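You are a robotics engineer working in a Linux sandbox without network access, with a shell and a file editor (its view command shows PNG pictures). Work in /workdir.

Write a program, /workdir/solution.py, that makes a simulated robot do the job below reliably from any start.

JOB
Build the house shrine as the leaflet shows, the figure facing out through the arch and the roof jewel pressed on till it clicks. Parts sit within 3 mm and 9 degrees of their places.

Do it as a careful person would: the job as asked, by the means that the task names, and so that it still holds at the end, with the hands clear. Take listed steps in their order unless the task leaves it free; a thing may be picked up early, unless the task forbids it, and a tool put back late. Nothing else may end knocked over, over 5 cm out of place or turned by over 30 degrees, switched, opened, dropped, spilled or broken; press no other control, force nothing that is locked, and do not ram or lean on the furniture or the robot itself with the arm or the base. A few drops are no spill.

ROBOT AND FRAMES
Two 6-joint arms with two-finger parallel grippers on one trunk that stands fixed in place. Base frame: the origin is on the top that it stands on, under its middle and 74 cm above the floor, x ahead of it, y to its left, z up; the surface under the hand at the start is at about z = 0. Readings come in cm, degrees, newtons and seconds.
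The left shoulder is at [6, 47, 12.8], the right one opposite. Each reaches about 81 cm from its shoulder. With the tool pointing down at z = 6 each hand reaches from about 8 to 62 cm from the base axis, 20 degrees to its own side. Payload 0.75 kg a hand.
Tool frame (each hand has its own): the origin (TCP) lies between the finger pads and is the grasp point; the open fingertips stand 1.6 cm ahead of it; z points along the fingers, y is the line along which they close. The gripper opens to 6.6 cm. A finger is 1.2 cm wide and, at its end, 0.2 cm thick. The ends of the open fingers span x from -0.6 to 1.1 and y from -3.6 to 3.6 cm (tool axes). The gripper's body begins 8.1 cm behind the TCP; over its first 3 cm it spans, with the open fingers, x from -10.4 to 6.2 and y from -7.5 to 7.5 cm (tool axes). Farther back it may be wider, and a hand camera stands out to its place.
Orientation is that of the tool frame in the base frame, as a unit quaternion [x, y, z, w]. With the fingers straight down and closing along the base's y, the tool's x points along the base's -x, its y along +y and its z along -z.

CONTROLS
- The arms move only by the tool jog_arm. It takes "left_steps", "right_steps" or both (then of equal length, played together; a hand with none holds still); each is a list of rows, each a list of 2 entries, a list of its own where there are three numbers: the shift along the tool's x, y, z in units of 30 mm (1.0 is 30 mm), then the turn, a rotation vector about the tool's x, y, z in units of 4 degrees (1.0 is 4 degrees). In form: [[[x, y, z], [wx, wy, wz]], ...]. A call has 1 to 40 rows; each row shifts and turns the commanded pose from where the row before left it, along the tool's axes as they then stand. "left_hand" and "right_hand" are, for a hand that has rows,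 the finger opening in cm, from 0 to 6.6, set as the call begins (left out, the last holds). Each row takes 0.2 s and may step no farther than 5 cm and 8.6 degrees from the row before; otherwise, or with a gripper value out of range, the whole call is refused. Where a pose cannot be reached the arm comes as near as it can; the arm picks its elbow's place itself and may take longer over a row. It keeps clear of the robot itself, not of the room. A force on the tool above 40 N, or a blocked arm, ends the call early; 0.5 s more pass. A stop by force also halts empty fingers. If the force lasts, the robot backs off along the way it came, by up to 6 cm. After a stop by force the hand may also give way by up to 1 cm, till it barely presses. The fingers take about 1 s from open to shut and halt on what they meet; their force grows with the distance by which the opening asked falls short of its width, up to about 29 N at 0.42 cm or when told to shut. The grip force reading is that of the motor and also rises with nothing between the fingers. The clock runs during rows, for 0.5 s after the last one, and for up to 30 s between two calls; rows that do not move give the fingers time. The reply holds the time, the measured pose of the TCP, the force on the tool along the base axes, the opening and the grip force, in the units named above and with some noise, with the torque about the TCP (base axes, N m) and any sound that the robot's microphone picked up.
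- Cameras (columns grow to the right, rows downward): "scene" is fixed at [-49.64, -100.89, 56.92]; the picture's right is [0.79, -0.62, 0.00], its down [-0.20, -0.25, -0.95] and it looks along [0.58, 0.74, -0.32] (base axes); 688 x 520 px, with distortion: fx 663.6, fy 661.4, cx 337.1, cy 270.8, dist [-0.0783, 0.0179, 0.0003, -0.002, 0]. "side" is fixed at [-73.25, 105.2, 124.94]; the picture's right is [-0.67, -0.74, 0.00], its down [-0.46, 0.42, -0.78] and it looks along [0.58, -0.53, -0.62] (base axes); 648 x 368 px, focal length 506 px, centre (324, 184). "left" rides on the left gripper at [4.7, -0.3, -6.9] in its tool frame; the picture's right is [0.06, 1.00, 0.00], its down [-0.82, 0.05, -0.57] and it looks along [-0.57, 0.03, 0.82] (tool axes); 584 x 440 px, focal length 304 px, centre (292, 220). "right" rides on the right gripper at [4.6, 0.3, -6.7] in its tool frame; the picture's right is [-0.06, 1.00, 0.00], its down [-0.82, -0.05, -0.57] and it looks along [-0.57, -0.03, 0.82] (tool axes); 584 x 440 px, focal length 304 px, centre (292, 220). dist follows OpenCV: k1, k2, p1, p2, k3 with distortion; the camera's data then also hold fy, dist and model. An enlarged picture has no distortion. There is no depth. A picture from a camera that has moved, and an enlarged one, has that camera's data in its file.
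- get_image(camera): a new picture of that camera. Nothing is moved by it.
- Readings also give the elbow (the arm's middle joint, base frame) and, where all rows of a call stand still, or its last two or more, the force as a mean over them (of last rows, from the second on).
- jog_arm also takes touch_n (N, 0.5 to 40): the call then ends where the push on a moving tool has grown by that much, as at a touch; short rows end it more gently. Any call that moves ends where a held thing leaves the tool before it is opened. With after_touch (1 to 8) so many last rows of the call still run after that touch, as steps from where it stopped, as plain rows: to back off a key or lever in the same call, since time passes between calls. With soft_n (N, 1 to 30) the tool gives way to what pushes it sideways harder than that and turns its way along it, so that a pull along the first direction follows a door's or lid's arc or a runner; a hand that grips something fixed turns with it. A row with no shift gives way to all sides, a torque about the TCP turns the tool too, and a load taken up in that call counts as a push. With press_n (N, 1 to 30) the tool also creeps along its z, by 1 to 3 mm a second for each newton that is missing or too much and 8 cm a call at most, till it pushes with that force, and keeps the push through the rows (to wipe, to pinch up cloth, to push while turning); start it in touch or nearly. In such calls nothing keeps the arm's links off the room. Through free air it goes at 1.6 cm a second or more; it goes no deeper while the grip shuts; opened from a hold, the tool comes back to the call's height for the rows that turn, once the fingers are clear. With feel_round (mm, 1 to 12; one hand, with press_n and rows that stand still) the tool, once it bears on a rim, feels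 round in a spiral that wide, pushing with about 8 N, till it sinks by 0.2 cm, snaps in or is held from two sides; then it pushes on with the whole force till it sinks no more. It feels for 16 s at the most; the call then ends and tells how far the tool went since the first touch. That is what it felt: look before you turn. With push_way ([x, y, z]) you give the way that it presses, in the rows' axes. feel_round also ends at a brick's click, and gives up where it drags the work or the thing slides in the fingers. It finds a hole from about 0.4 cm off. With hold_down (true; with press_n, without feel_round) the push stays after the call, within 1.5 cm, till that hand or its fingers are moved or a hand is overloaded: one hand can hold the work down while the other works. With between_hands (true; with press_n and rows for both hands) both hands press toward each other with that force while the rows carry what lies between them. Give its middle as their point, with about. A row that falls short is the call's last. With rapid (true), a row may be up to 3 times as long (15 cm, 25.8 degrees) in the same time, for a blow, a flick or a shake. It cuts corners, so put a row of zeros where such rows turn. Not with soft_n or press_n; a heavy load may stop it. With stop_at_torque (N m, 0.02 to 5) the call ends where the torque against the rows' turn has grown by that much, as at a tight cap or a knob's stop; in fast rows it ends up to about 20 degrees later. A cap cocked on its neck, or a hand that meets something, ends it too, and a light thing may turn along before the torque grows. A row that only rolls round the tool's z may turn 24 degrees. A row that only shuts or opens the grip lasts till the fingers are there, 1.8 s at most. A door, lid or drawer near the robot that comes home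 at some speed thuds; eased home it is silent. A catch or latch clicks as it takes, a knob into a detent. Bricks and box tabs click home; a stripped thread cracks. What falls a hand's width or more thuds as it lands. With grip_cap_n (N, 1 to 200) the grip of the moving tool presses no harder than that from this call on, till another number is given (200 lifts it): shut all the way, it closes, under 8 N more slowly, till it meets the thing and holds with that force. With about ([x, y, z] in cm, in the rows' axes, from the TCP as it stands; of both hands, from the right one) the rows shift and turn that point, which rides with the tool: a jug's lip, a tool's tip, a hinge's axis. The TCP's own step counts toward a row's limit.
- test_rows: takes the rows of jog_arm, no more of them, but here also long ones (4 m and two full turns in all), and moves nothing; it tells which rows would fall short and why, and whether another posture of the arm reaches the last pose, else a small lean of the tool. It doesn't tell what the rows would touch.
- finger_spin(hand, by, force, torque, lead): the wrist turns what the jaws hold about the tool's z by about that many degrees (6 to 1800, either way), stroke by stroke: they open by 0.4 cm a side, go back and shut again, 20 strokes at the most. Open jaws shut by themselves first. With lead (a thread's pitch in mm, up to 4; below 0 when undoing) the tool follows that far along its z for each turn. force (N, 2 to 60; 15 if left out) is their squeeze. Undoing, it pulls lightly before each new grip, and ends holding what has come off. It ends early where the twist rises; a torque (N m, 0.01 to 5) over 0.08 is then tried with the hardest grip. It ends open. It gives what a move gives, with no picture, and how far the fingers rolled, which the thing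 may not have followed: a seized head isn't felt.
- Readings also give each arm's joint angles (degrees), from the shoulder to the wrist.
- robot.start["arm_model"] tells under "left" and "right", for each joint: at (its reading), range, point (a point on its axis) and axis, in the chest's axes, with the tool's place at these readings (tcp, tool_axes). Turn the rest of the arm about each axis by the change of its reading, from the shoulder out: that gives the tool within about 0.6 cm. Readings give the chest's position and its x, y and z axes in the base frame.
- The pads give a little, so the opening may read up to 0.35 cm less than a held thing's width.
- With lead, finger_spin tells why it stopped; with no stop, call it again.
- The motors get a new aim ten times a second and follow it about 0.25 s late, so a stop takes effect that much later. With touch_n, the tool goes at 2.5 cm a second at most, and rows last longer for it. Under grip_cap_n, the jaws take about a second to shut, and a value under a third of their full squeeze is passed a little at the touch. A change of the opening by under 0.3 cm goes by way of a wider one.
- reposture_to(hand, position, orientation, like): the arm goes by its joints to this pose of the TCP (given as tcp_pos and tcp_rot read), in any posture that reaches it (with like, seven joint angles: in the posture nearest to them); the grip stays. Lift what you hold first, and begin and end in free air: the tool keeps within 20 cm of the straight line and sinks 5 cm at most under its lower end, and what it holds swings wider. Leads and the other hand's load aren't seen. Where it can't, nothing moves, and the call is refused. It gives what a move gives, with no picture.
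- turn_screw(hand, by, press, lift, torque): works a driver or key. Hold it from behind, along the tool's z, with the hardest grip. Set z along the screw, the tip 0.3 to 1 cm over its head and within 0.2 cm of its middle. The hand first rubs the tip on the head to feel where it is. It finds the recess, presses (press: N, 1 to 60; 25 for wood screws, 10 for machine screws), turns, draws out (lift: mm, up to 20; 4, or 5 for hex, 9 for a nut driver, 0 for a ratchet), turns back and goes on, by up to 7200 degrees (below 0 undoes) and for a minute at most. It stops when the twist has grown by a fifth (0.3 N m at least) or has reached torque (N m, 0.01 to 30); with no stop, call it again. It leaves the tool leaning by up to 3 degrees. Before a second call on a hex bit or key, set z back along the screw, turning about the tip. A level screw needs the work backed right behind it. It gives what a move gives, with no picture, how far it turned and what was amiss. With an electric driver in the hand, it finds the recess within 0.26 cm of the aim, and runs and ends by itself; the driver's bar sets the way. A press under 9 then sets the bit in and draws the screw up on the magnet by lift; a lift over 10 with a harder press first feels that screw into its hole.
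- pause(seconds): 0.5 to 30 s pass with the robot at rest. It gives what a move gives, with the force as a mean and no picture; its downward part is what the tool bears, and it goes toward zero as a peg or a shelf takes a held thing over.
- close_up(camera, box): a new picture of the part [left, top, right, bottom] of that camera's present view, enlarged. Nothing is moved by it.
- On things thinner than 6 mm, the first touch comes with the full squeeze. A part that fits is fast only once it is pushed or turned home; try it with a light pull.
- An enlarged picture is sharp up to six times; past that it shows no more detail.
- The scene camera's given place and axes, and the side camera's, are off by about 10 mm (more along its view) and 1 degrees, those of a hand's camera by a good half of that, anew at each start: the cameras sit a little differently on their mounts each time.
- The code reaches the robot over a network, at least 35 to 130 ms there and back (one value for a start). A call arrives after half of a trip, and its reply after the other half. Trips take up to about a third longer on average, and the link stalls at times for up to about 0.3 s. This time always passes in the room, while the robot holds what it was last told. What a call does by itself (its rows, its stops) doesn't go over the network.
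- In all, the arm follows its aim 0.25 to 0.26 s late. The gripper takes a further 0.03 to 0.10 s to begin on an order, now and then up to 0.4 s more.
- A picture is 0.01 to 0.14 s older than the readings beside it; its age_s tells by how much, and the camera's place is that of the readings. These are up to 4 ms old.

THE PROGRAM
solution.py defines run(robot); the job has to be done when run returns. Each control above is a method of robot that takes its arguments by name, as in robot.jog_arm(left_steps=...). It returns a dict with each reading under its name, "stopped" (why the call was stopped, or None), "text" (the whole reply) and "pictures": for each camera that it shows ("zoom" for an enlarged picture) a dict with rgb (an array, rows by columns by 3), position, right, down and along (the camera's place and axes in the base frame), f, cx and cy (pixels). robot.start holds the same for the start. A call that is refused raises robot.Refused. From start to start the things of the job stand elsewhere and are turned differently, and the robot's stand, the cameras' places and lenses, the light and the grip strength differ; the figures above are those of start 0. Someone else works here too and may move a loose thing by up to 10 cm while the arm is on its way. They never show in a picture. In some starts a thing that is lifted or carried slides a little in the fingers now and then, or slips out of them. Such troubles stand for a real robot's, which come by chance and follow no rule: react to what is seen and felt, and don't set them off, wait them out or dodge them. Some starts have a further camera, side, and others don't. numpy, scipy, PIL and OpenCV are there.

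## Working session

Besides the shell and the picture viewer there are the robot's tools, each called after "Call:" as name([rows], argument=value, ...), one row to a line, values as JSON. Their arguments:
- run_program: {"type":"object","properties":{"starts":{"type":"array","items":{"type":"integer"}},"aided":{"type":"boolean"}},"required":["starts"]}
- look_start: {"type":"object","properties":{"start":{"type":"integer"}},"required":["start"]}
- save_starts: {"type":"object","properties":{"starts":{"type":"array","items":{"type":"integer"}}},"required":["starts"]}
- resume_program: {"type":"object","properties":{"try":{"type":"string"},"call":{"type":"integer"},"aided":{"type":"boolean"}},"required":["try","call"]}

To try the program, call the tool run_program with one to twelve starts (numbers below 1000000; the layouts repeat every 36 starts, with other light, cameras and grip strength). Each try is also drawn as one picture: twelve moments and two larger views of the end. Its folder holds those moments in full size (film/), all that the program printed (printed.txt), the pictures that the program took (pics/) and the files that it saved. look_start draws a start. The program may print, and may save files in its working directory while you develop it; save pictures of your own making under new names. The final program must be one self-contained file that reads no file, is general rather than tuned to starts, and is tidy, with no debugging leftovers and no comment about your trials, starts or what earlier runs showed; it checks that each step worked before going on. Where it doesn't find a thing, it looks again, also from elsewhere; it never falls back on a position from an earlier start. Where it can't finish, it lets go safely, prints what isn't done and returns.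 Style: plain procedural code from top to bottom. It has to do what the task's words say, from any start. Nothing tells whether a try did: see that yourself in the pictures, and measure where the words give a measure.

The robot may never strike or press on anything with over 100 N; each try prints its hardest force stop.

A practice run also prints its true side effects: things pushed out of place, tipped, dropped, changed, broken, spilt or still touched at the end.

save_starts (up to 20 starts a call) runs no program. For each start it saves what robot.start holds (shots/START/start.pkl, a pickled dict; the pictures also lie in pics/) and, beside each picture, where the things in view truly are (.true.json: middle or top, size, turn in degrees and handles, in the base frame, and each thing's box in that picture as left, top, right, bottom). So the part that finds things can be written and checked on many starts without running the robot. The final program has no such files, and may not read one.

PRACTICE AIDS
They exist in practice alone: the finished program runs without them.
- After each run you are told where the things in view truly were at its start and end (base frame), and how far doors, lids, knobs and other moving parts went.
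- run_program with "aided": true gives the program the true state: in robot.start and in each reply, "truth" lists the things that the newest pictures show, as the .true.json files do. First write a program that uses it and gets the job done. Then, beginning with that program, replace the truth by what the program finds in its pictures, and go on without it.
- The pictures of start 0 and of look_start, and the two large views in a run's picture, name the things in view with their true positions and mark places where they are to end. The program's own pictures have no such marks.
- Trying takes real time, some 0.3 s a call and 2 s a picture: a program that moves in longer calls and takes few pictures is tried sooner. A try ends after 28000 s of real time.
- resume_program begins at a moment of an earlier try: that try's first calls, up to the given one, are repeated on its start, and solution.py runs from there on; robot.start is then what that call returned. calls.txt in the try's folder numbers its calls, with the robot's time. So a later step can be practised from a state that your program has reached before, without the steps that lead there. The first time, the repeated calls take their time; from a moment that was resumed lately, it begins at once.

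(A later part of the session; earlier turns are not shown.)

```bash
cd /workdir && cat src/f_plan.py src/g_find.py
```

```text
# ---------------------------------------------------------------- keeping clear of things

THINGS = {}
ROOM = dict(floor=15.0, wall=52.0)
DICE = np.random.default_rng(1)
FINGER_BALLS = [(x, y, z, r) for xs, y, z, r in (
    ((-0.1, 0.65), 0.13, 1.47, 0.13), ((-0.25, 0.27, 0.75), 0.33, 0.7, 0.26), ((-0.45, 0.75), 0.58, -0.3, 0.42), ((-0.7, 0.8), 0.85, -1.5, 0.6),
    ((-1, 1), 1.25, -3, 0.85), ((-1.5, 1.4), 1.5, -4.7, 1.15), ((-1.3, 1.3), 2.0, -6.8, 1.5)) for x in xs]
BODY_BALLS = [(0, y, -10, 2.3) for y in (-5.6, -2.8, 0, 2.8, 5.6)] + [
    (4.9, 0, -7.8, 1.8), (3.5, 0, -10.5, 2.5), (-4, 0, -12, 2.8), (-7.8, 0, -12.5, 3.4), (0, 0, -13.5, 3.8), (0, 0, -17, 3.4), (0, 0, -20.5, 3.6)]
FIXED_BALLS = np.array([(-max(z - 10, 0) * 0.4, 0, z, 5.5 if z < 13 else 3.5) for z in range(3, 70, 5)]
                       + [(*SHOULDER[h][:2], z, r) for h in SIDE for z, r in ((-4, 12), (5, 7.5))])


def kind_of(name):
    return name.split()[0]


def block_corners(kind):
    return np.array([(i * a, j * b, z) for a, b, z0, z1, _ in BLOCKS[kind] for i, j in CORNERS for z in (z0, z1)])


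def frame_points(kind):
    """Points along the edges of a kind's rough solids."""
    points = []
    for a, b, z0, z1, r in BLOCKS[kind]:
        grid = np.stack(np.meshgrid(*[np.linspace(-1, 1, 2 + int(n / 0.7)) for n in (a, b, (z1 - z0) / 2)]), -1).reshape(-1, 3)
        grid = grid[np.sum(np.abs(grid) == 1, axis=1) > 1]
        across = unit(grid[:, :2]) if r else grid[:, :2]
        points.append(np.c_[across * (a, b), z0 + (grid[:, 2] + 1) * (z1 - z0) / 2])
    return np.concatenate(points)


FRAMES = {kind: frame_points(kind) for kind in BLOCKS}


def hand_balls(gap, held=None):
    """Balls (x, y, z, radius) round the gripper and what it holds, in the tool frame."""
    balls = np.array([(x, s * (gap / 2 + y), z, r) for x, y, z, r in FINGER_BALLS for s in (-1, 1)] + BODY_BALLS)
    if held:
        points = apply(held[1], FRAMES[kind_of(held[0])])
        balls = np.r_[balls, np.c_[points, np.zeros(len(points))]]
    return balls


def arm_balls(h, q, hand):
    """The balls of the hand and of the links, in the base frame."""
    T, _, points = chain(h, q)
    share = np.linspace(0, 1, 7)[:, None]
    upper, fore = points[1] + share * (points[2] - points[1]), points[2] + share[1:-1] * (points[3] - points[2])
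    return np.c_[apply(T, hand[:, :3]), hand[:, 3]], np.r_[np.c_[upper, np.full(7, 4.8)], np.c_[fore, (4.2, 4, 3.4, 3.2, 3.2)]]


def obstacles(h, skip=(), things=None, partner=True):
    """What an arm has to avoid: rounded boxes, and balls."""
    frames, sizes = [pose((0, 0, 50))], [(0, 0, 0, 0)]
    for name, T in (THINGS if things is None else things).items():
        if name not in skip:
            for a, b, z0, z1, r in BLOCKS[kind_of(name)]:
                frames.append(inv(T @ pose((0, 0, (z0 + z1) / 2))))
                sizes.append((a, b, (z1 - z0) / 2, r))
    balls = [FIXED_BALLS]
    if partner:
        mate = ARM[other(h)]
        balls += arm_balls(other(h), mate['q'], hand_balls(mate['gap'], mate['held']))
    return dict(frames=np.array(frames), sizes=np.array(sizes), balls=np.concatenate(balls))


def box_distance(points, space):
    """The distance of each point from the nearest rounded box."""
    local = np.abs(points @ space['frames'][:, :3, :3].transpose(0, 2, 1) + space['frames'][:, None, :3, 3])
    sizes = space['sizes'][:, None]
    side = local[..., :2] - sizes[..., :2] + sizes[..., 3:]
    side = np.linalg.norm(np.maximum(side, 0), axis=2) + np.minimum(side.max(2), 0) - sizes[..., 3]
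    up = local[..., 2] - sizes[..., 2]
    return (np.hypot(np.maximum(side, 0), np.maximum(up, 0)) + np.minimum(np.maximum(side, up), 0)).min(0)


def ball_distance(a, b):
    return (cdist(a[:, :3], b[:, :3]) - a[:, 3:] - b[:, 3]).min()


def clearance(h, q, hand, space):
    """The room left round an arm, and its height over what may stand on the table unseen (cm)."""
    front, links = arm_balls(h, q, hand)
    balls = np.r_[front, links[7:]]
    height = balls[:, 2] - balls[:, 3]
    room = min(np.min(box_distance(balls[:, :3], space) - balls[:, 3]), ball_distance(balls, space['balls']),
               ball_distance(front, links[:9]), np.min(ROOM['wall'] - balls[:, 0] - balls[:, 3]), height[balls[:, 3] > 1].min())
    return np.array([room, np.min(height - np.maximum(ROOM['floor'], np.minimum(np.abs(balls[:, 1]) - 48, 15)))])


def route(h, goal, margin=2.0):
    """Legs of joint angles that take an arm to the goal with room to spare, or None."""
    arm, space = ARM[h], obstacles(h)
    hand, nodes = hand_balls(arm['gap'], arm['held']), [arm['q'], goal]
    ends = [clearance(h, q, hand, space) - 0.2 for q in nodes]

    def roomy(q):
        need = np.min([room + np.abs(q - end).max() * np.array([0.08, 0.2]) for room, end in zip(ends, nodes)], axis=0)
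        return np.all(clearance(h, q, hand, space) > np.minimum(need, margin))

    def free(i, j):
        count = 2 + int(np.sum(np.abs(nodes[i] - nodes[j]) * (1, 1, 0.8, 0.5, 0.5, 0.2)) / 2.2)
        return all(roomy(q) for q in DICE.permutation(np.linspace(nodes[i], nodes[j], count + 1)[1:-1]))

    known = {}
    for extra in (0, 40, 120, 240):
        for n in range(extra):
            if n % 3:
                share = np.clip(DICE.uniform(-0.3, 1.3), 0, 1)
                q = nodes[0] + share * (goal - nodes[0]) + DICE.normal((0, -8, -3, 0, 0, 0), (12, 12, 14, 15, 18, 15)) * (0.7 + extra / 200)
            else:
                q = inverse(h, moved(forward(h, nodes[n % 2]), DICE.normal((0, 0, 1), 0.55) * DICE.uniform(2, 14)))
            q = np.clip(q, LOWEST, HIGHEST)
            if roomy(q):
                nodes.append(q)
        scaled = np.array(nodes) * (1, 1, 0.8, 0.6, 0.6, 0.5)
        cost = cdist(scaled, scaled) + 12
        for (i, j), fine in known.items():
            cost[i, j] = cost[j, i] = cost[i, j] if fine else 0
        for _ in range(150):
            total, before = dijkstra(cost, indices=0, return_predecessors=True)
            if np.isinf(total[1]):
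                break
            way = [1]
            while way[0]:
                way.insert(0, before[way[0]])
            for i, j in zip(way, way[1:]):
                if (i, j) not in known:
                    known[i, j] = known[j, i] = free(i, j)
                if not known[i, j]:
                    cost[i, j] = cost[j, i] = 0
                    break
            else:
                return [[nodes[i]] for i in way[1:]]
    return None


def go(h, goal, rest=2, then=()):
    """Take an arm round all obstacles to the goal, and on through further legs."""
    legs = route(h, goal)
    if legs is None:
        raise Trouble('no free way for the %s arm' % h)
    follow(h, legs + list(then), rest, 0.8 if ARM[h]['held'] else 1.0)


def park(h):
    home = inverse(h, pose((22, 33 * SIDE[h], 28), aim(-35 * SIDE[h])))
    if np.abs(home - ARM[h]['q']).max() > 5:
        go(h, home, 0)


def hidden_share(eye, points, space, more_balls):
    """How many of the points a box or a ball hides from the eye."""
    frames, sizes = space['frames'], space['sizes']
    half = sizes[:, None, :3] - sizes[:, None, 3:] * (0.15, 0.15, 0)
    start = points @ frames[:, :3, :3].transpose(0, 2, 1) + frames[:, None, :3, 3]
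    way = (eye - points) @ frames[:, :3, :3].transpose(0, 2, 1) + 1e-9
    near, far = (-np.sign(way) * half - start) / way, (np.sign(way) * half - start) / way
    hidden = ((near.max(2) < far.min(2)) & (near.max(2) > 0.01) & (near.max(2) < 1)).any(0)
    balls, way = np.r_[space['balls'], more_balls], eye - points
    arms = balls[:, None, :3] - points
    t = np.clip(np.sum(arms * way, axis=2) / np.sum(way * way, axis=1), 0, 1)
    return np.mean(hidden | (np.linalg.norm(arms - t[..., None] * way, axis=2) < balls[:, 3:]).any(0))


def vantages(h, points, far=(24, 38), rise=(25, 65), skip=(), unlike=(), spare=None):
    """Joint angles from which the hand's camera sees the points, the best first; unlike holds eyes to differ from."""
    arm, space, sight = ARM[h], obstacles(h), obstacles(h, skip)
    hand, centre, found = hand_balls(arm['gap'], arm['held']), np.mean(points, axis=0), []
    if spare is not None:
        space['balls'] = np.r_[space['balls'], spare]
    for _ in range(2500):
        back = turn_z(DICE.uniform(-np.pi, np.pi)) @ turn_y(-np.radians(DICE.uniform(*rise)))
        R = back @ turn_y(-np.pi / 2) @ turn_z(DICE.uniform(-np.pi, np.pi)) @ turn_z(np.pi / 2) @ turn_y(DICE.uniform(0, 0.4)) @ turn_z(-np.pi / 2)
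        eye = centre + back[:, 0] * DICE.uniform(*far)
        T = pose(eye, R) @ inv(arm['mount'])
        q = inverse(h, T)
        if slack(q) < 2 or abs(q[3]) > 100 or clearance(h, q, hand, space).min() < 2.5:
            continue
        uv = project(camera(h, q), points)
        outside = np.mean(np.any((uv < 10) | (uv > arm['lens']['size'] - 10), axis=1))
        hidden = hidden_share(eye, points, sight, np.c_[apply(T, hand[:28, :3]), hand[:28, 3] * 1.3])
        if hidden + outside > 0.7:
            continue
        alike = max([0] + [(unit(eye - centre) @ unit(e - centre)) ** 2 for e in unlike])
        found.append((5 * (hidden + outside) + 3 * alike + np.abs(q - arm['q']).max() / 100, len(found), q))
        if len(found) == 120:
            break
    return [q for cost, _, q in sorted(found)]


def face(h, points, **wishes):
    """Move a hand to where its camera sees the points, if it can."""
    for q in vantages(h, points, **wishes)[:4]:
        legs = route(h, q)
        if legs:
            follow(h, legs, 3)
            return True
    return False


# ---------------------------------------------------------------- finding things

CELL = 0.5
GRID_X, GRID_Y, GRID_Z = np.arange(-12, 80, CELL), np.arange(-68, 76, CELL), np.arange(CELL / 2, 15, CELL)
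GROUND = np.stack(np.meshgrid(GRID_X, GRID_Y, [0.5], indexing='ij'), -1)[:, :, 0]
LEANING = pose(R=rot('y', 29))
# The turns at which each kind is sought.
TURNS = dict(base=range(0, 180, 10), leaflet=range(-12, 13, 3), rack=range(0, 360, 6), holder=range(0, 180, 6),
             roof=range(0, 90, 10), ceiling=range(0, 90, 10))
# The turns that look much alike from afar, and are told apart from near.
SPINS = dict(base=(0, 180), rack=(0, 180), holder=(0, 180), figure=range(0, 360, 20), lotus=range(0, 90, 12))
SEEN = set()
LARGE = ['leaflet', 'rack', 'holder', 'roof', 'ceiling']
SMALL = ['figure', 'candlestick 1', 'candlestick 2', 'bowl', 'lotus', 'lid', 'jewel']


def known(but=()):
    return [(SHAPES[kind_of(name)], T) for name, T in THINGS.items() if name not in but]


def usable(view, scene=()):
    """Where the picture shows neither the fingers nor the other arm nor the scene's things."""
    mask = np.ones(view['img'].shape[:2], np.float32)
    for model, T in view['hand'] + list(scene):
        for piece in model:
            points = apply(T, piece['points'])
            if np.max((points - view['T'][:3, 3]) @ view['T'][:3, 2]) > 3:
                hull = cv2.convexHull(np.clip(project(view, points), -2e4, 2e4).astype(np.int32))
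                cv2.fillConvexPoly(mask, hull, 0)
                cv2.polylines(mask, [hull], True, 0, 7)
    balls = np.concatenate(arm_balls(other(view['arm']), view['partner'], hand_balls(WIDE)) + (FIXED_BALLS,))
    depth = (balls[:, :3] - view['T'][:3, 3]) @ view['T'][:3, 2]
    for ball, far in zip(balls, depth):
        if far > ball[3] + 3:
            cv2.circle(mask, [int(v) for v in project(view, ball[:3])], int(ball[3] * view['f'] / far) + 2, 0, -1)
    return mask


def volume(views, scene=(), heights=GRID_Z):
    """For each cell over the table the mean of the tints that the views show there, and how well the table is seen."""
    total = np.zeros((len(heights), len(GRID_X), len(GRID_Y), 4), np.float32)
    seen = np.zeros(total.shape[:3], np.float32)
    for view in views:
        mask, R = usable(view, scene), view['T'][:3, :3]
        image = tints(view, 1.0) * mask[..., None]
        lens = np.array([[view['f'], 0, view['c'][0] - 0.5], [0, view['f'], view['c'][1] - 0.5], [0, 0, 1]]) @ R.T
        depth = np.float32((GROUND - view['T'][:3, 3]) @ R[:, 2])
        for k, z in enumerate(heights):
            warp = lens @ np.c_[(0, CELL, 0), (CELL, 0, 0), (GRID_X[0], GRID_Y[0], z) - view['T'][:3, 3]]
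            far = depth + np.float32((z - 0.5) * R[2, 2])
            weight = (far > 5) * (45 / np.maximum(far, 45)) ** 3
            how = dict(dsize=depth.shape[::-1], flags=cv2.INTER_LINEAR | cv2.WARP_INVERSE_MAP)
            total[k] += cv2.warpPerspective(image, warp, **how) * weight[..., None]
            seen[k] += cv2.warpPerspective(mask, warp, **how) * weight
    return np.moveaxis(total / (seen[..., None] + 0.3), 3, 0).copy(), seen[0]


def whole(name, but=()):
    """The model of a thing together with all that stands in it."""
    return SHAPES[kind_of(name)] + joined((SHAPES[kind_of(part)], T) for part, T in STORED.get(name, {}).items() if part not in but)


def probes(name):
    """Points on a thing's surface and points beside it, each with a tint and a weight."""
    if name == 'leaflet':
        inner = apply(LEANING, list(product([0], range(-20, 21, 4), (0.5, 1.5))) + list(product([0], (-20.3, 20.3), range(1, 12))))
        outer = np.r_[list(product((-1, -2), range(-20, 21, 4), [0])), apply(LEANING, list(product([0], (-22.3, 22.3), range(1, 12))))]
        return np.r_[inner, outer], np.full(88, 3), np.repeat((1, -1), 44) / 44
    model, found = whole(name), []
    corners = np.concatenate([piece['points'] for piece in model])
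    centre, size = (corners.min(0) + corners.max(0)) / 2, norm(np.ptp(corners, axis=0))
    pixels = np.random.default_rng(0).uniform(-0.5, 0.5, (500, 2)) * size
    for azimuth in range(20, 360, 45):
        back = rot('z', azimuth) @ rot('y', -40)
        view = dict(T=pose(centre + back[:, 0] * 200, back @ rot('y', -90)), f=200.0, c=np.zeros(2))
        depth, owner, stuff, normal = cast(view, pixels, [(model, np.eye(4))])
        points = view['T'][:3, 3] + rays(view, pixels) * depth[:, None]
        found.append(np.c_[points, normal, KINDS[stuff]][owner == 0])
    found = np.concatenate(found)
    points, tint, weights = [], [], []
    for t in range(3):
        alike = found[(found[:, 6] == t) & (found[:, 2] < GRID_Z[-1])]
        sides = alike[np.abs(alike[:, 5]) < 0.9]
        for part, depth, sign in ((alike, -0.2, 1), (sides, 1.1, -0.8)):
            part = part[::1 + len(part) // 70]
            points.append(part[:, :3] + depth * (part[:, 3:6] if sign > 0 else unit(part[:, 3:6] * (1, 1, 0))))
            tint += [t] * len(part)
            weights += [sign * np.sqrt(len(alike) / len(found)) / max(len(part), 1)] * len(part)
    return np.concatenate(points), tint, weights


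def peaks(cells, name, allowed=True):
    """The likeliest upright place of a thing in a volume, with its score."""
    points, tint, weights = probes(name)
    pad = 48
    cells = np.pad(cells, ((0, 0), (0, 0), (pad, pad), (pad, pad)))
    best, best_yaw = np.full(GROUND.shape[:2], -1, np.float32), np.zeros(GROUND.shape[:2])
    for yaw in TURNS.get(name, [0]):
        at = np.round(points @ rot('z', yaw).T / CELL + (pad, pad, -0.5)).astype(int)
        score = np.zeros_like(best)
        for (i, j, k), t, weight in zip(np.clip(at, 0, (2 * pad, 2 * pad, len(GRID_Z) - 1)), tint, weights):
            score += np.float32(weight) * cells[t, k, i:i + len(GRID_X), j:j + len(GRID_Y)]
        best_yaw[score > best] = yaw
        best = np.maximum(best, score)
    i, j = np.unravel_index(np.where(allowed, best, -1).argmax(), best.shape)
    return float(best[i, j]), flat(GRID_X[i], GRID_Y[j], 0, best_yaw[i, j])


def free_ground(but=()):
    """The cells of the table within reach that nothing known stands on."""
    cells, space = GROUND.reshape(-1, 3), obstacles('left', but, partner=False)
    near = np.min([np.linalg.norm(cells - SHOULDER[h], axis=1) for h in SIDE], axis=0)
    free = (box_distance(cells, space) > 1) & (near < 70) & (near > 16) & (np.hypot(cells[:, 0], cells[:, 1]) > 8)
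    if 'leaflet' in THINGS:
        local = apply(inv(THINGS['leaflet']), cells)
        free &= ((local[:, 0] < 0) | (np.abs(local[:, 1]) > 21)) & (cells[:, 0] < ROOM['wall'])
    return (free & (cells[:, 0] > 2) & (np.abs(cells[:, 1]) < 56)).reshape(GROUND.shape[:2])


def put(name, T):
    """Note where a thing is, with all that stands in it."""
    THINGS[name] = T
    for part, inside in STORED.get(name, {}).items():
        THINGS[part] = T @ inside


def forget(name):
    for part in [name] + list(STORED.get(name, {})):
        THINGS.pop(part, None)


def bounds(name, T, margin=0.0):
    """The corners of a box round a thing and all that stands in it."""
    points = np.concatenate([block_corners(kind_of(name))] + [
        apply(inside, block_corners(kind_of(part))) for part, inside in STORED.get(name, {}).items()])
    low, high = points.min(0) - (margin, margin, 0), np.minimum(points.max(0), 25 if name != 'leaflet' else (25, 25, 12)) + margin
    return apply(T, list(product(*zip(low, high))))


def watch(points, zoom=True, **wishes):
    """A picture of the points by whichever free hand gets a view of them, or None."""
    hands = sorted((h for h in SIDE if not ARM[h]['held']), key=lambda h: norm(np.mean(points, axis=0) - SHOULDER[h]))
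    for h, make_way in product(hands, (False, True)):
        if make_way and not ARM[other(h)]['held']:
            park(other(h))
        if face(h, points, **wishes):
            return look(h, points if zoom else None)
    return None


def cover(views, times, interest):
    """Add views till the table has been seen so many times wherever it is of interest."""
    interest = interest * free_ground()
    for _ in range(8):
        need = interest * np.clip(1 - volume(views, known(), [1.0])[1] / times, 0, 1)
        need = need * cv2.GaussianBlur(need, (0, 0), 5 / CELL)
        if need.max() < 0.2:
            break
        target = GROUND[np.unravel_index(need.argmax(), need.shape)]
        near = np.linalg.norm(GROUND - target, axis=2) < 12
        points = GROUND[near & (need > 0.2 * need.max())]
        eyes = [v['T'][:3, 3] for v in views[-3:]]
        view = watch(points[::1 + len(points) // 30], False, far=(30, 44), rise=(45, 85), unlike=eyes)
        views += [view] if view else []
        interest = np.where(near, interest * 0.8, interest)


def examine(name, T):
    """Look from near at what may be the thing. Gives the pictures, and its pose if it is."""
    kind, views, points = kind_of(name), [], bounds(name, T, 1.0)
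    size = norm(np.ptp(points, axis=0))
    for rise in ((50, 75), (30, 55), (30, 70))[:3 if kind == 'figure' else 2]:
        view = watch(points, far=(18 + 0.5 * size, 30 + 0.6 * size), rise=rise, unlike=[v['T'][:3, 3] for v in views])
        views += [view] if view else []
    if not views:
        return views, None
    doubt = spread((0.6, 0.6, 0.1), (0.3, 0.3, 3))
    found = recognise(views, whole(name), T, doubt, SPINS.get(kind, [0]), known())
    print('  examined', name, np.round(found['T'][:3, 3], 2), round(yaw_of(found['T']), 1), len(views), 'share %.2f suits %.2f' % (found['share'], found['suits']))
    return views, found['T'] if found['share'] > 0.55 and (found['suits'] > 0.3 or kind == 'leaflet') else None


def seek(names, views, near=None):
    """Find things on the table, round a place if one is given; their likeliest places are examined from near."""
    interest = np.ones(GROUND.shape[:2]) if near is None else np.exp(-(np.linalg.norm(GROUND - near, axis=2) / 20) ** 4)
    refused = []
    for attempt in range(6):
        missing = [name for name in names if name not in THINGS]
        if not missing:
            break
        ROOM['floor'] = min(max(bounds(name, np.eye(4))[:, 2].max() for name in missing + [n for n in SMALL if n not in SEEN]), 25)
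        cover(views, 2 + attempt, interest if attempt < 3 else np.ones_like(interest))
        cells, _ = volume(views, known())
        for name in missing:
            allowed = free_ground() & (interest > 0.3 * (attempt < 3))
            for kind, place in refused:
                allowed &= (kind != kind_of(name)) | (np.linalg.norm(GROUND - place, axis=2) > 2)
            score, T = peaks(cells, name, allowed)
            print(name, 'peak %.2f' % score, T[:2, 3], LINK['reply']['time_s'], len(views))
            if score > 0.12:
                closer, found = examine(name, T @ LEANING if name == 'leaflet' else T)
                views += closer
                if found is None:
                    refused.append((kind_of(name), T[:3, 3]))
                else:
                    put(name, found)
                    SEEN.add(name)
                    if name == 'leaflet':
                        ROOM['wall'] = found[0, 3] + 17
    ROOM['floor'] = 2.0
    missing = [name for name in names if name not in THINGS]
    if missing:
        raise Trouble('not found: ' + ', '.join(missing))
```

```bash
cd /workdir && cat src/h_learn.py src/i_grip.py
```

```text
# ---------------------------------------------------------------- calibrating the arms on the base

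def fit_mount(h, view):
    """Find how the camera sits on the gripper from where it sees the fingers."""
    arm = ARM[h]
    model = [solid(apply(inv(arm['mount']), piece['points']), 'black', False) for piece in fingers(arm['gap'], False)]
    views = [dict(v, T=np.eye(4), img=v['img'][:int(0.6 * len(v['img']))], layers={}, hand=[]) for v in view]
    found = body(model, np.eye(4), spread((0.4, 0.4, 0.8), 0.5))
    search(views, found)
    fit(views, [found])
    if found['share'] > 0.5:
        arm['mount'] = arm['mount'] @ inv(found['T'])


def refreshed(view):
    """The view as the present calibration places it."""
    h = view['arm']
    tool = forward(h, view['read'] + ARM[h]['offset'])
    return dict(view, T=tool @ ARM[h]['mount'], hand=[(view['hand'][0][0], tool)], white=ARM[h]['white'])


def calibrate(views, mounts):
    """Adjust joint offsets, mounts and the base's place till all sightings of the base agree."""
    sigma = np.r_[np.tile(np.r_[1.5, 1.5, 1.5, 4, 4, 4, [0.08] * 3, [0.005] * 3, [0.12] * 3], 2), 50, 50, 5]
    for _ in range(6):
        x = np.concatenate([np.r_[ARM[h]['offset'], between(mounts[h], ARM[h]['mount']), SHOULDER[h] - NOMINAL[h]] for h in SIDE] + [np.zeros(3)])
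        H, g = np.diag(sigma ** -2.0), -x / sigma ** 2
        for view in views:
            if 'sighting' in view:
                h = view['arm']
                tool, axes, points = chain(h, view['read'] + ARM[h]['offset'])
                eye = tool @ ARM[h]['mount']
                seen, R = eye @ view['sighting'], tool[:3, :3]
                J, first = np.zeros((6, 33)), 15 * (h == 'right')
                J[:, first:first + 6] = np.radians(np.vstack([np.cross(axes, seen[:3, 3] - points).T, axes.T]))
                J[:3, first + 6:first + 15] = np.c_[R, np.cross(R.T, seen[:3, 3] - eye[:3, 3]).T, np.eye(3)]
                J[3:, first + 9:first + 12] = R
                J[[0, 1, 5], [30, 31, 32]] = -1
                miss, W = between(seen, THINGS['base']), np.linalg.inv(spread((0.06, 0.06, 0.08), (0.25, 0.25, 0.12)))
                W = W / (1 + np.sqrt(miss @ W @ miss) / 5)
                H, g = H + J.T @ W @ J, g + J.T @ W @ miss
        step = np.linalg.solve(H, g)
        for h, part in zip(SIDE, (step[:15], step[15:30])):
            ARM[h]['offset'] = ARM[h]['offset'] + part[:6]
            ARM[h]['command'] = ARM[h]['command'] + part[:6]
            ARM[h]['mount'] = nudge(ARM[h]['mount'], part[6:12])
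            SHOULDER[h] += part[12:]
        THINGS['base'] = nudge(THINGS['base'], np.r_[step[30:32], 0, 0, 0, step[32]])
    take_in(LINK['reply'])


def sight_base(view, guesses, doubt):
    """Note in the view where it shows the base, as seen from the camera."""
    found = max((locate([view], SHAPES['base'], guess, doubt) for guess in guesses), key=lambda b: b['share'])
    T = found['T']
    shown = np.mean(np.all(np.abs(project(view, apply(T, block_corners('base'))) / view['img'].shape[1::-1] - 0.5) < 0.5, axis=1))
    if found['share'] > 0.72 and shown > 0.7:
        view['sighting'] = inv(view['T']) @ T
        return T
    return None


def first_sight(view):
    """Search a single view for the base."""
    _, T = peaks(volume([view])[0], 'base')
    return sight_base(view, [T @ flat(0, 0, 0, yaw) for yaw in (0, 180)], spread(1.3, 4.0))


def around(x, y, z=0.0, size=8.0):
    return np.array([(x + i * size, y + j * size, z) for i, j in CORNERS])


def learn_arms():
    """Find the base, and calibrate both arms and cameras on it. Gives the views taken."""
    views, mounts = [], {h: ARM[h]['mount'] for h in SIDE}
    park('right')
    for h in SIDE:
        own, eyes = [], []
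        for attempt in range(14):
            sighted = sum('sighting' in v for v in own)
            if sighted == 7:
                break
            points = apply(THINGS['base'], block_corners('base')) if 'base' in THINGS else around(28, 2, 0, 12)
            face(h, points, far=(30, 44), rise=(32, 80), unlike=eyes, skip=['base'])
            own.append(look(h))
            eyes.append(own[-1]['T'][:3, 3])
            ARM[h]['white'] = np.median([whiteness(v['img']) for v in own], axis=0).astype(np.float32)
            if attempt == 1:
                fit_mount(h, own)
                mounts[h] = ARM[h]['mount']
            own[-1] = refreshed(own[-1])
            T = sight_base(own[-1], [THINGS['base']], spread(1.3, 2.5)) if sighted > 1 else first_sight(own[-1])
            if T is not None:
                THINGS.setdefault('base', flat(T[0, 3], T[1, 3], 0, yaw_of(T)))
                calibrate(views + own, mounts)
        if sum('sighting' in v for v in own) < 4:
            raise Trouble('the %s camera does not find the base' % h)
        views += own
        park(h)
    return [refreshed(v) for v in views]


# ---------------------------------------------------------------- choosing grips and places

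RECESS = 0.7
# Where each part belongs on the base, in the leaflet's order.
SEATS = {
    'halo': flat(0, 5.7, DECK - 1), 'lotus': flat(0, PEG, DECK), 'figure': flat(0, PEG, DECK + 1.7),
    **{'post %d' % (n + 1): flat(4.5 * i, 3 + 4.5 * j, DECK - 1) for n, (i, j) in enumerate(CORNERS)},
    'plain': flat(0, 7.5, DECK), 'lattice 1': flat(-4.5, 3, DECK, 90), 'lattice 2': flat(4.5, 3, DECK, 90), 'arch': flat(0, -1.5, DECK),
    'bowl': flat(0, -6.9, DECK - RECESS), 'candlestick 1': flat(-5, -6.9, DECK - RECESS), 'candlestick 2': flat(5, -6.9, DECK - RECESS),
    'lid': flat(0, -6.9, DECK - RECESS + 2.18), 'ceiling': flat(0, 3, DECK + 12), 'roof': flat(0, 3, DECK + 13), 'jewel': flat(0, 3, DECK + 18.12)}
ROUND, QUARTERS, HALVES = range(0, 360, 15), range(0, 360, 90), (0, 180)
TILTS = np.array([0, 12, 24, 36, -18])
Grip = namedtuple('Grip', 'tip width opening yaws turns depth')
# Height of the fingertips on the part, its width there, the opening beforehand, the directions of the grip,
# the turns of the part that make no difference, and how deep the part goes into its seat.
GRIPS = dict(
    base=Grip(2.45, 0.94, 2.8, QUARTERS, [0], 0.0), halo=Grip(8.2, 0.5, 2.2, [0], HALVES, 1.0),
    lotus=Grip(0.5, 4.35, 6.2, range(0, 90, 15), QUARTERS, 0.9), figure=Grip(3.7, 2.9, 5.2, ROUND, [0], 0.9),
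    post=Grip(11.0, 1.8, 3.6, [0], QUARTERS, 1.0), plain=Grip(10.0, 0.5, 1.9, [0], HALVES, 12.0),
    lattice=Grip(8.6, 0.5, 2.2, [0], HALVES, 12.0), arch=Grip(10.4, 0.5, 2.2, [0], HALVES, 12.0),
    bowl=Grip(1.5, 4.0, 6.0, [0], ROUND, RECESS), candlestick=Grip(4.7, 0.98, 3.0, [0], ROUND, RECESS),
    lid=Grip(1.75, 1.24, 3.2, [0], ROUND, 0.62), ceiling=Grip(1.15, 3.0, 5.0, [0], QUARTERS, 1.0),
    roof=Grip(3.9, 3.36, 5.4, [0], QUARTERS, 1.4), jewel=Grip(0.7, 2.25, 4.2, [0], ROUND, 0.9))
PINCH = np.array([0.27, 0.0, 1.6])
LIFT = 4.5
SHIFT_COST = 2.5


def holds(kind):
    """The tool's poses in the frame of a part: one row for each grip, one column for each equivalent turn."""
    grip, rows = GRIPS[kind], []
    for yaw, tilt in product(grip.yaws, TILTS):
        R = aim(yaw, tilt)
        T = pose((0, PEG * (kind == 'base'), grip.tip + 0.5 * abs(R[2, 0]) + 0.4 * abs(R[2, 2])) - R @ (PINCH - (0, 0, 0.4)), R)
        rows.append([flat(0, 0, 0, turn) @ T for turn in grip.turns])
    return np.array(rows)


HOLDS = {kind: holds(kind) for kind in GRIPS}


def strain(h, tools, rise):
    """How awkward tool poses and the way up from them are for an arm; infinite where it cannot take them."""
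    low, high = inverse(h, tools), inverse(h, raised(tools, rise))
    cost = ((np.maximum(62 - high[..., 2], 0) / 24) ** 2 + (np.maximum(35 - low[..., 4], 0) / 15) ** 2 + (low[..., 3] / 90) ** 2
            + (np.maximum(np.abs(low[..., 5]) - 150, 0) / 20) ** 2 + np.maximum(np.abs(low - high).max(-1) / rise - 4, 0) / 3)
    return np.where((np.minimum(slack(low), slack(high)) > 1) & (np.abs(low[..., 3]) < 110), cost, np.inf)


def crowding(tools, rise, gap, space, least=0.15):
    """How little room the hand has at tool poses and on the way up from them; infinite where it has none."""
    balls, room = hand_balls(gap), np.inf
    for height in np.linspace(0, rise, 2 + int(rise / 3)):
        points = np.moveaxis(raised(tools, height)[..., :3, :] @ np.c_[balls[:, :3], np.ones(len(balls))].T, -1, -2)
        free = box_distance(points.reshape(-1, 3), space).reshape(points.shape[:-1])
        free = np.minimum(free, np.where(balls[:, 3] > 1, points[..., 2] - 0.5, 9)) - balls[:, 3]
        room = np.minimum(room, np.min(free - 0.6 * (balls[:, 3] > 1), axis=-1))
    return np.where(room > least, 0.5 / np.clip(room, 0.15, 2.0), np.inf)


def seat_rise(name):
    return GRIPS[kind_of(name)].depth + 3.0


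def room_costs(name, T, rise, things):
    """The cost of each grip and turn for the tilt that it needs and for the room that it has among the things."""
    kind = kind_of(name)
    near = {n: P for n, P in things.items() if n != name and (n == 'leaflet' or norm(P[:2, 3] - T[:2, 3]) < 32)}
    tilts = np.tile(TILTS, len(GRIPS[kind].yaws))[:, None]
    return crowding(T @ HOLDS[kind], rise, GRIPS[kind].opening, obstacles('left', things=near, partner=False)) + (tilts / 70) ** 2


def costs(name, T, rise, things):
    """The cost of having a part in hand at a pose, for each arm, grip and turn."""
    return np.array([strain(h, T @ HOLDS[kind_of(name)], rise) for h in SIDE]) + room_costs(name, T, rise, things)


def fits_arm(h, name, tool, rise, things, least=0.15):
    """Whether the whole arm has room at a tool pose and above it."""
    hand, space = hand_balls(GRIPS[kind_of(name)].opening), obstacles(h, [name], things, partner=False)
    return all(clearance(h, inverse(h, raised(tool, z)), hand, space)[0] > least for z in (0, rise))


def choose_grip(name, target, rise, things):
    """The cost, the arm and the hold that best suit both picking a part up and putting it at the target."""
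    hold, hands = HOLDS[kind_of(name)], list(SIDE)
    pick, place = costs(name, things[name], LIFT, things), costs(name, target, rise, things)
    for _ in range(60):
        total = pick + place.min(2, keepdims=True)
        arm, grip, first = np.unravel_index(total.argmin(), total.shape)
        last = place[arm, grip].argmin()
        if np.isinf(total.min()):
            break
        if not fits_arm(hands[arm], name, target @ hold[grip, last], rise, things):
            place[arm, grip, last] = np.inf
        elif not fits_arm(hands[arm], name, things[name] @ hold[grip, first], LIFT, things):
            pick[arm, grip, first] = np.inf
        else:
            return total.min(), hands[arm], hold[grip, first]
    return np.inf, None, None


def foreseen(site, name):
    """The things as they will stand when it is a part's turn."""
    earlier = list(SEATS)[:list(SEATS).index(name)]
    return {**THINGS, 'base': site, **{part: site @ SEATS[part] for part in earlier}}


def covered(poses, name):
    """Points spread over the ground that a thing covers at each of some poses."""
    a, b = BLOCKS[kind_of(name)][0][:2]
    points = np.array(list(product(np.linspace(-a, a, 2 + int(a)), np.linspace(-b, b, 2 + int(b)), [0.5], [1])))
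    return (poses[..., :3, :] @ points.T).swapaxes(-1, -2)


def gaps(points, names):
    """How far each of an array of points stays from the named things."""
    space = obstacles('left', things={n: THINGS[n] for n in names}, partner=False)
    return box_distance(points.reshape(-1, 3), space).reshape(points.shape[:-1])


def way(A, B):
    """Poses on the straight way from one to another."""
    step = between(A, B)
    return np.array([nudge(A, step * share) for share in np.linspace(0, 1, 2 + int(norm(step[:3]) / 2 + norm(step[3:]) * 6))])


def resting_place(name, site):
    """A free place on the table, off the base's way to its site, where a part can be put down and taken to its seat from."""
    kind, here, seat, later = kind_of(name), THINGS[name], site @ SEATS[name], foreseen(site, name)
    spots = GROUND[::6, ::6][free_ground([name])[::6, ::6]]
    swept = covered(way(THINGS['base'], site), 'base').reshape(-1, 3)
    room = np.minimum(gaps(spots, set(THINGS) - {name}), cdist(spots, swept).min(1) - 1) - BLOCKS[kind][0][0]
    keep = (room > 2.5) & (spots[:, 0] > 12) & (np.abs(spots[:, 1]) < 40)
    turns = range(0, 360 // len(GRIPS[kind].turns), 45)
    places = np.array([flat(x, y, 0, yaw) for x, y, _ in spots[keep] for yaw in turns])
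    there = np.array([strain(h, places[:, None, None] @ HOLDS[kind], LIFT) for h in SIDE]).min(3)
    total = 8 / np.minimum(np.repeat(room[keep], len(turns)), 8) + np.linalg.norm(places[:, :2, 3] - here[:2, 3], axis=1) / 50
    for T, rise, things in ((here, LIFT, THINGS), (seat, seat_rise(name), later)):
        total = total + (there + costs(name, T, rise, things).min(2)[:, None]).min((0, 2))
    for T in places[np.argsort(total)[:12]]:
        if choose_grip(name, T, LIFT, THINGS)[1] and choose_grip(name, seat, seat_rise(name), {**later, name: T})[1]:
            return T
    raise Trouble('no place to put the %s down' % name)


def site_cost(site, blockers):
    """The cost of building at a site, and all small parts that have to be put elsewhere first."""
    total, blockers = 0.0, list(blockers)
    for name, seat in SEATS.items():
        things = {n: T for n, T in foreseen(site, name).items() if n == name or n not in blockers or T is not THINGS[n]}
        cost = np.inf if name in blockers else choose_grip(name, site @ seat, seat_rise(name), things)[0]
        if name in SMALL and cost > 3.5:
            aside = choose_grip(name, site @ seat, seat_rise(name), {**things, name: raised(site @ seat, 0.5)})[0]
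            if name in blockers or aside + SHIFT_COST < cost:
                cost, blockers = aside + SHIFT_COST, blockers + [name] * (name not in blockers)
        total += min(cost, 40)
    return total, blockers


def building_site():
    """The place for the base from which the arms best reach all seats, and the small parts that are in the way there."""
    here, fixed = THINGS['base'], set(THINGS) - set(SMALL) - {'base'}
    sites = np.array([here] + [flat(x, y, 0, yaw_of(here) + turn) for x, y, turn in product(range(16, 42, 2), range(-13, 11, 2), range(-24, 25, 12))])
    points = covered(sites, 'base')
    room = np.minimum(gaps(points, fixed), np.linalg.norm(points, axis=2) - 7).min(1)
    sites, room = (a[(room > 1.2) | (np.arange(len(room)) == 0)] for a in (sites, room))
    effort = 6 / np.clip(room, 1, 6) + [norm(between(here, T) * (1, 1, 1, 12, 12, 12)) / 12 + 1.5 * (n > 0) for n, T in enumerate(sites)]
    total = effort.copy()
    for name, seat in SEATS.items():
        things = foreseen(np.eye(4), name)
        built = {n: T for n, T in things.items() if T is not THINGS[n]}
        pick = costs(name, THINGS[name], LIFT, {n: T for n, T in things.items() if n not in built}).min(2)
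        if name in SMALL:
            pick = np.minimum(pick, min(pick.min(), 9) + SHIFT_COST)
        place = np.array([strain(h, (sites @ seat)[:, None, None] @ HOLDS[kind_of(name)], seat_rise(name)) for h in SIDE])
        place = place + room_costs(name, seat, seat_rise(name), built)
        total += np.minimum((place.min(3) + pick[:, None]).min((0, 2)), 40)
    options, checked = [], []
    for n in np.argsort(total)[:200]:
        swept = covered(way(here, sites[n]), 'base')
        if n == 0 or gaps(swept, fixed).min() > min(1.0, room[0] - 0.3):
            blockers = [name for name in SMALL if n and gaps(swept, [name]).min() < 1.2]
            options.append((total[n] + SHIFT_COST * len(blockers), n, blockers))
    for _, n, blockers in sorted(options):
        if len(checked) > 5 and min(checked)[0] < 45 or len(checked) > 20:
            break
        if all(norm(between(sites[n], sites[m]) * (1, 1, 1, 12, 12, 12)) > 3 for _, m, _ in checked):
            if n == 0 or choose_grip('base', sites[n], LIFT, {k: T for k, T in THINGS.items() if k not in blockers})[1]:
                cost, blockers = site_cost(sites[n], blockers)
                checked.append((cost + effort[n], n, blockers))
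    _, n, blockers = min(checked, default=(0, 0, []))
    return sites[n], blockers
```

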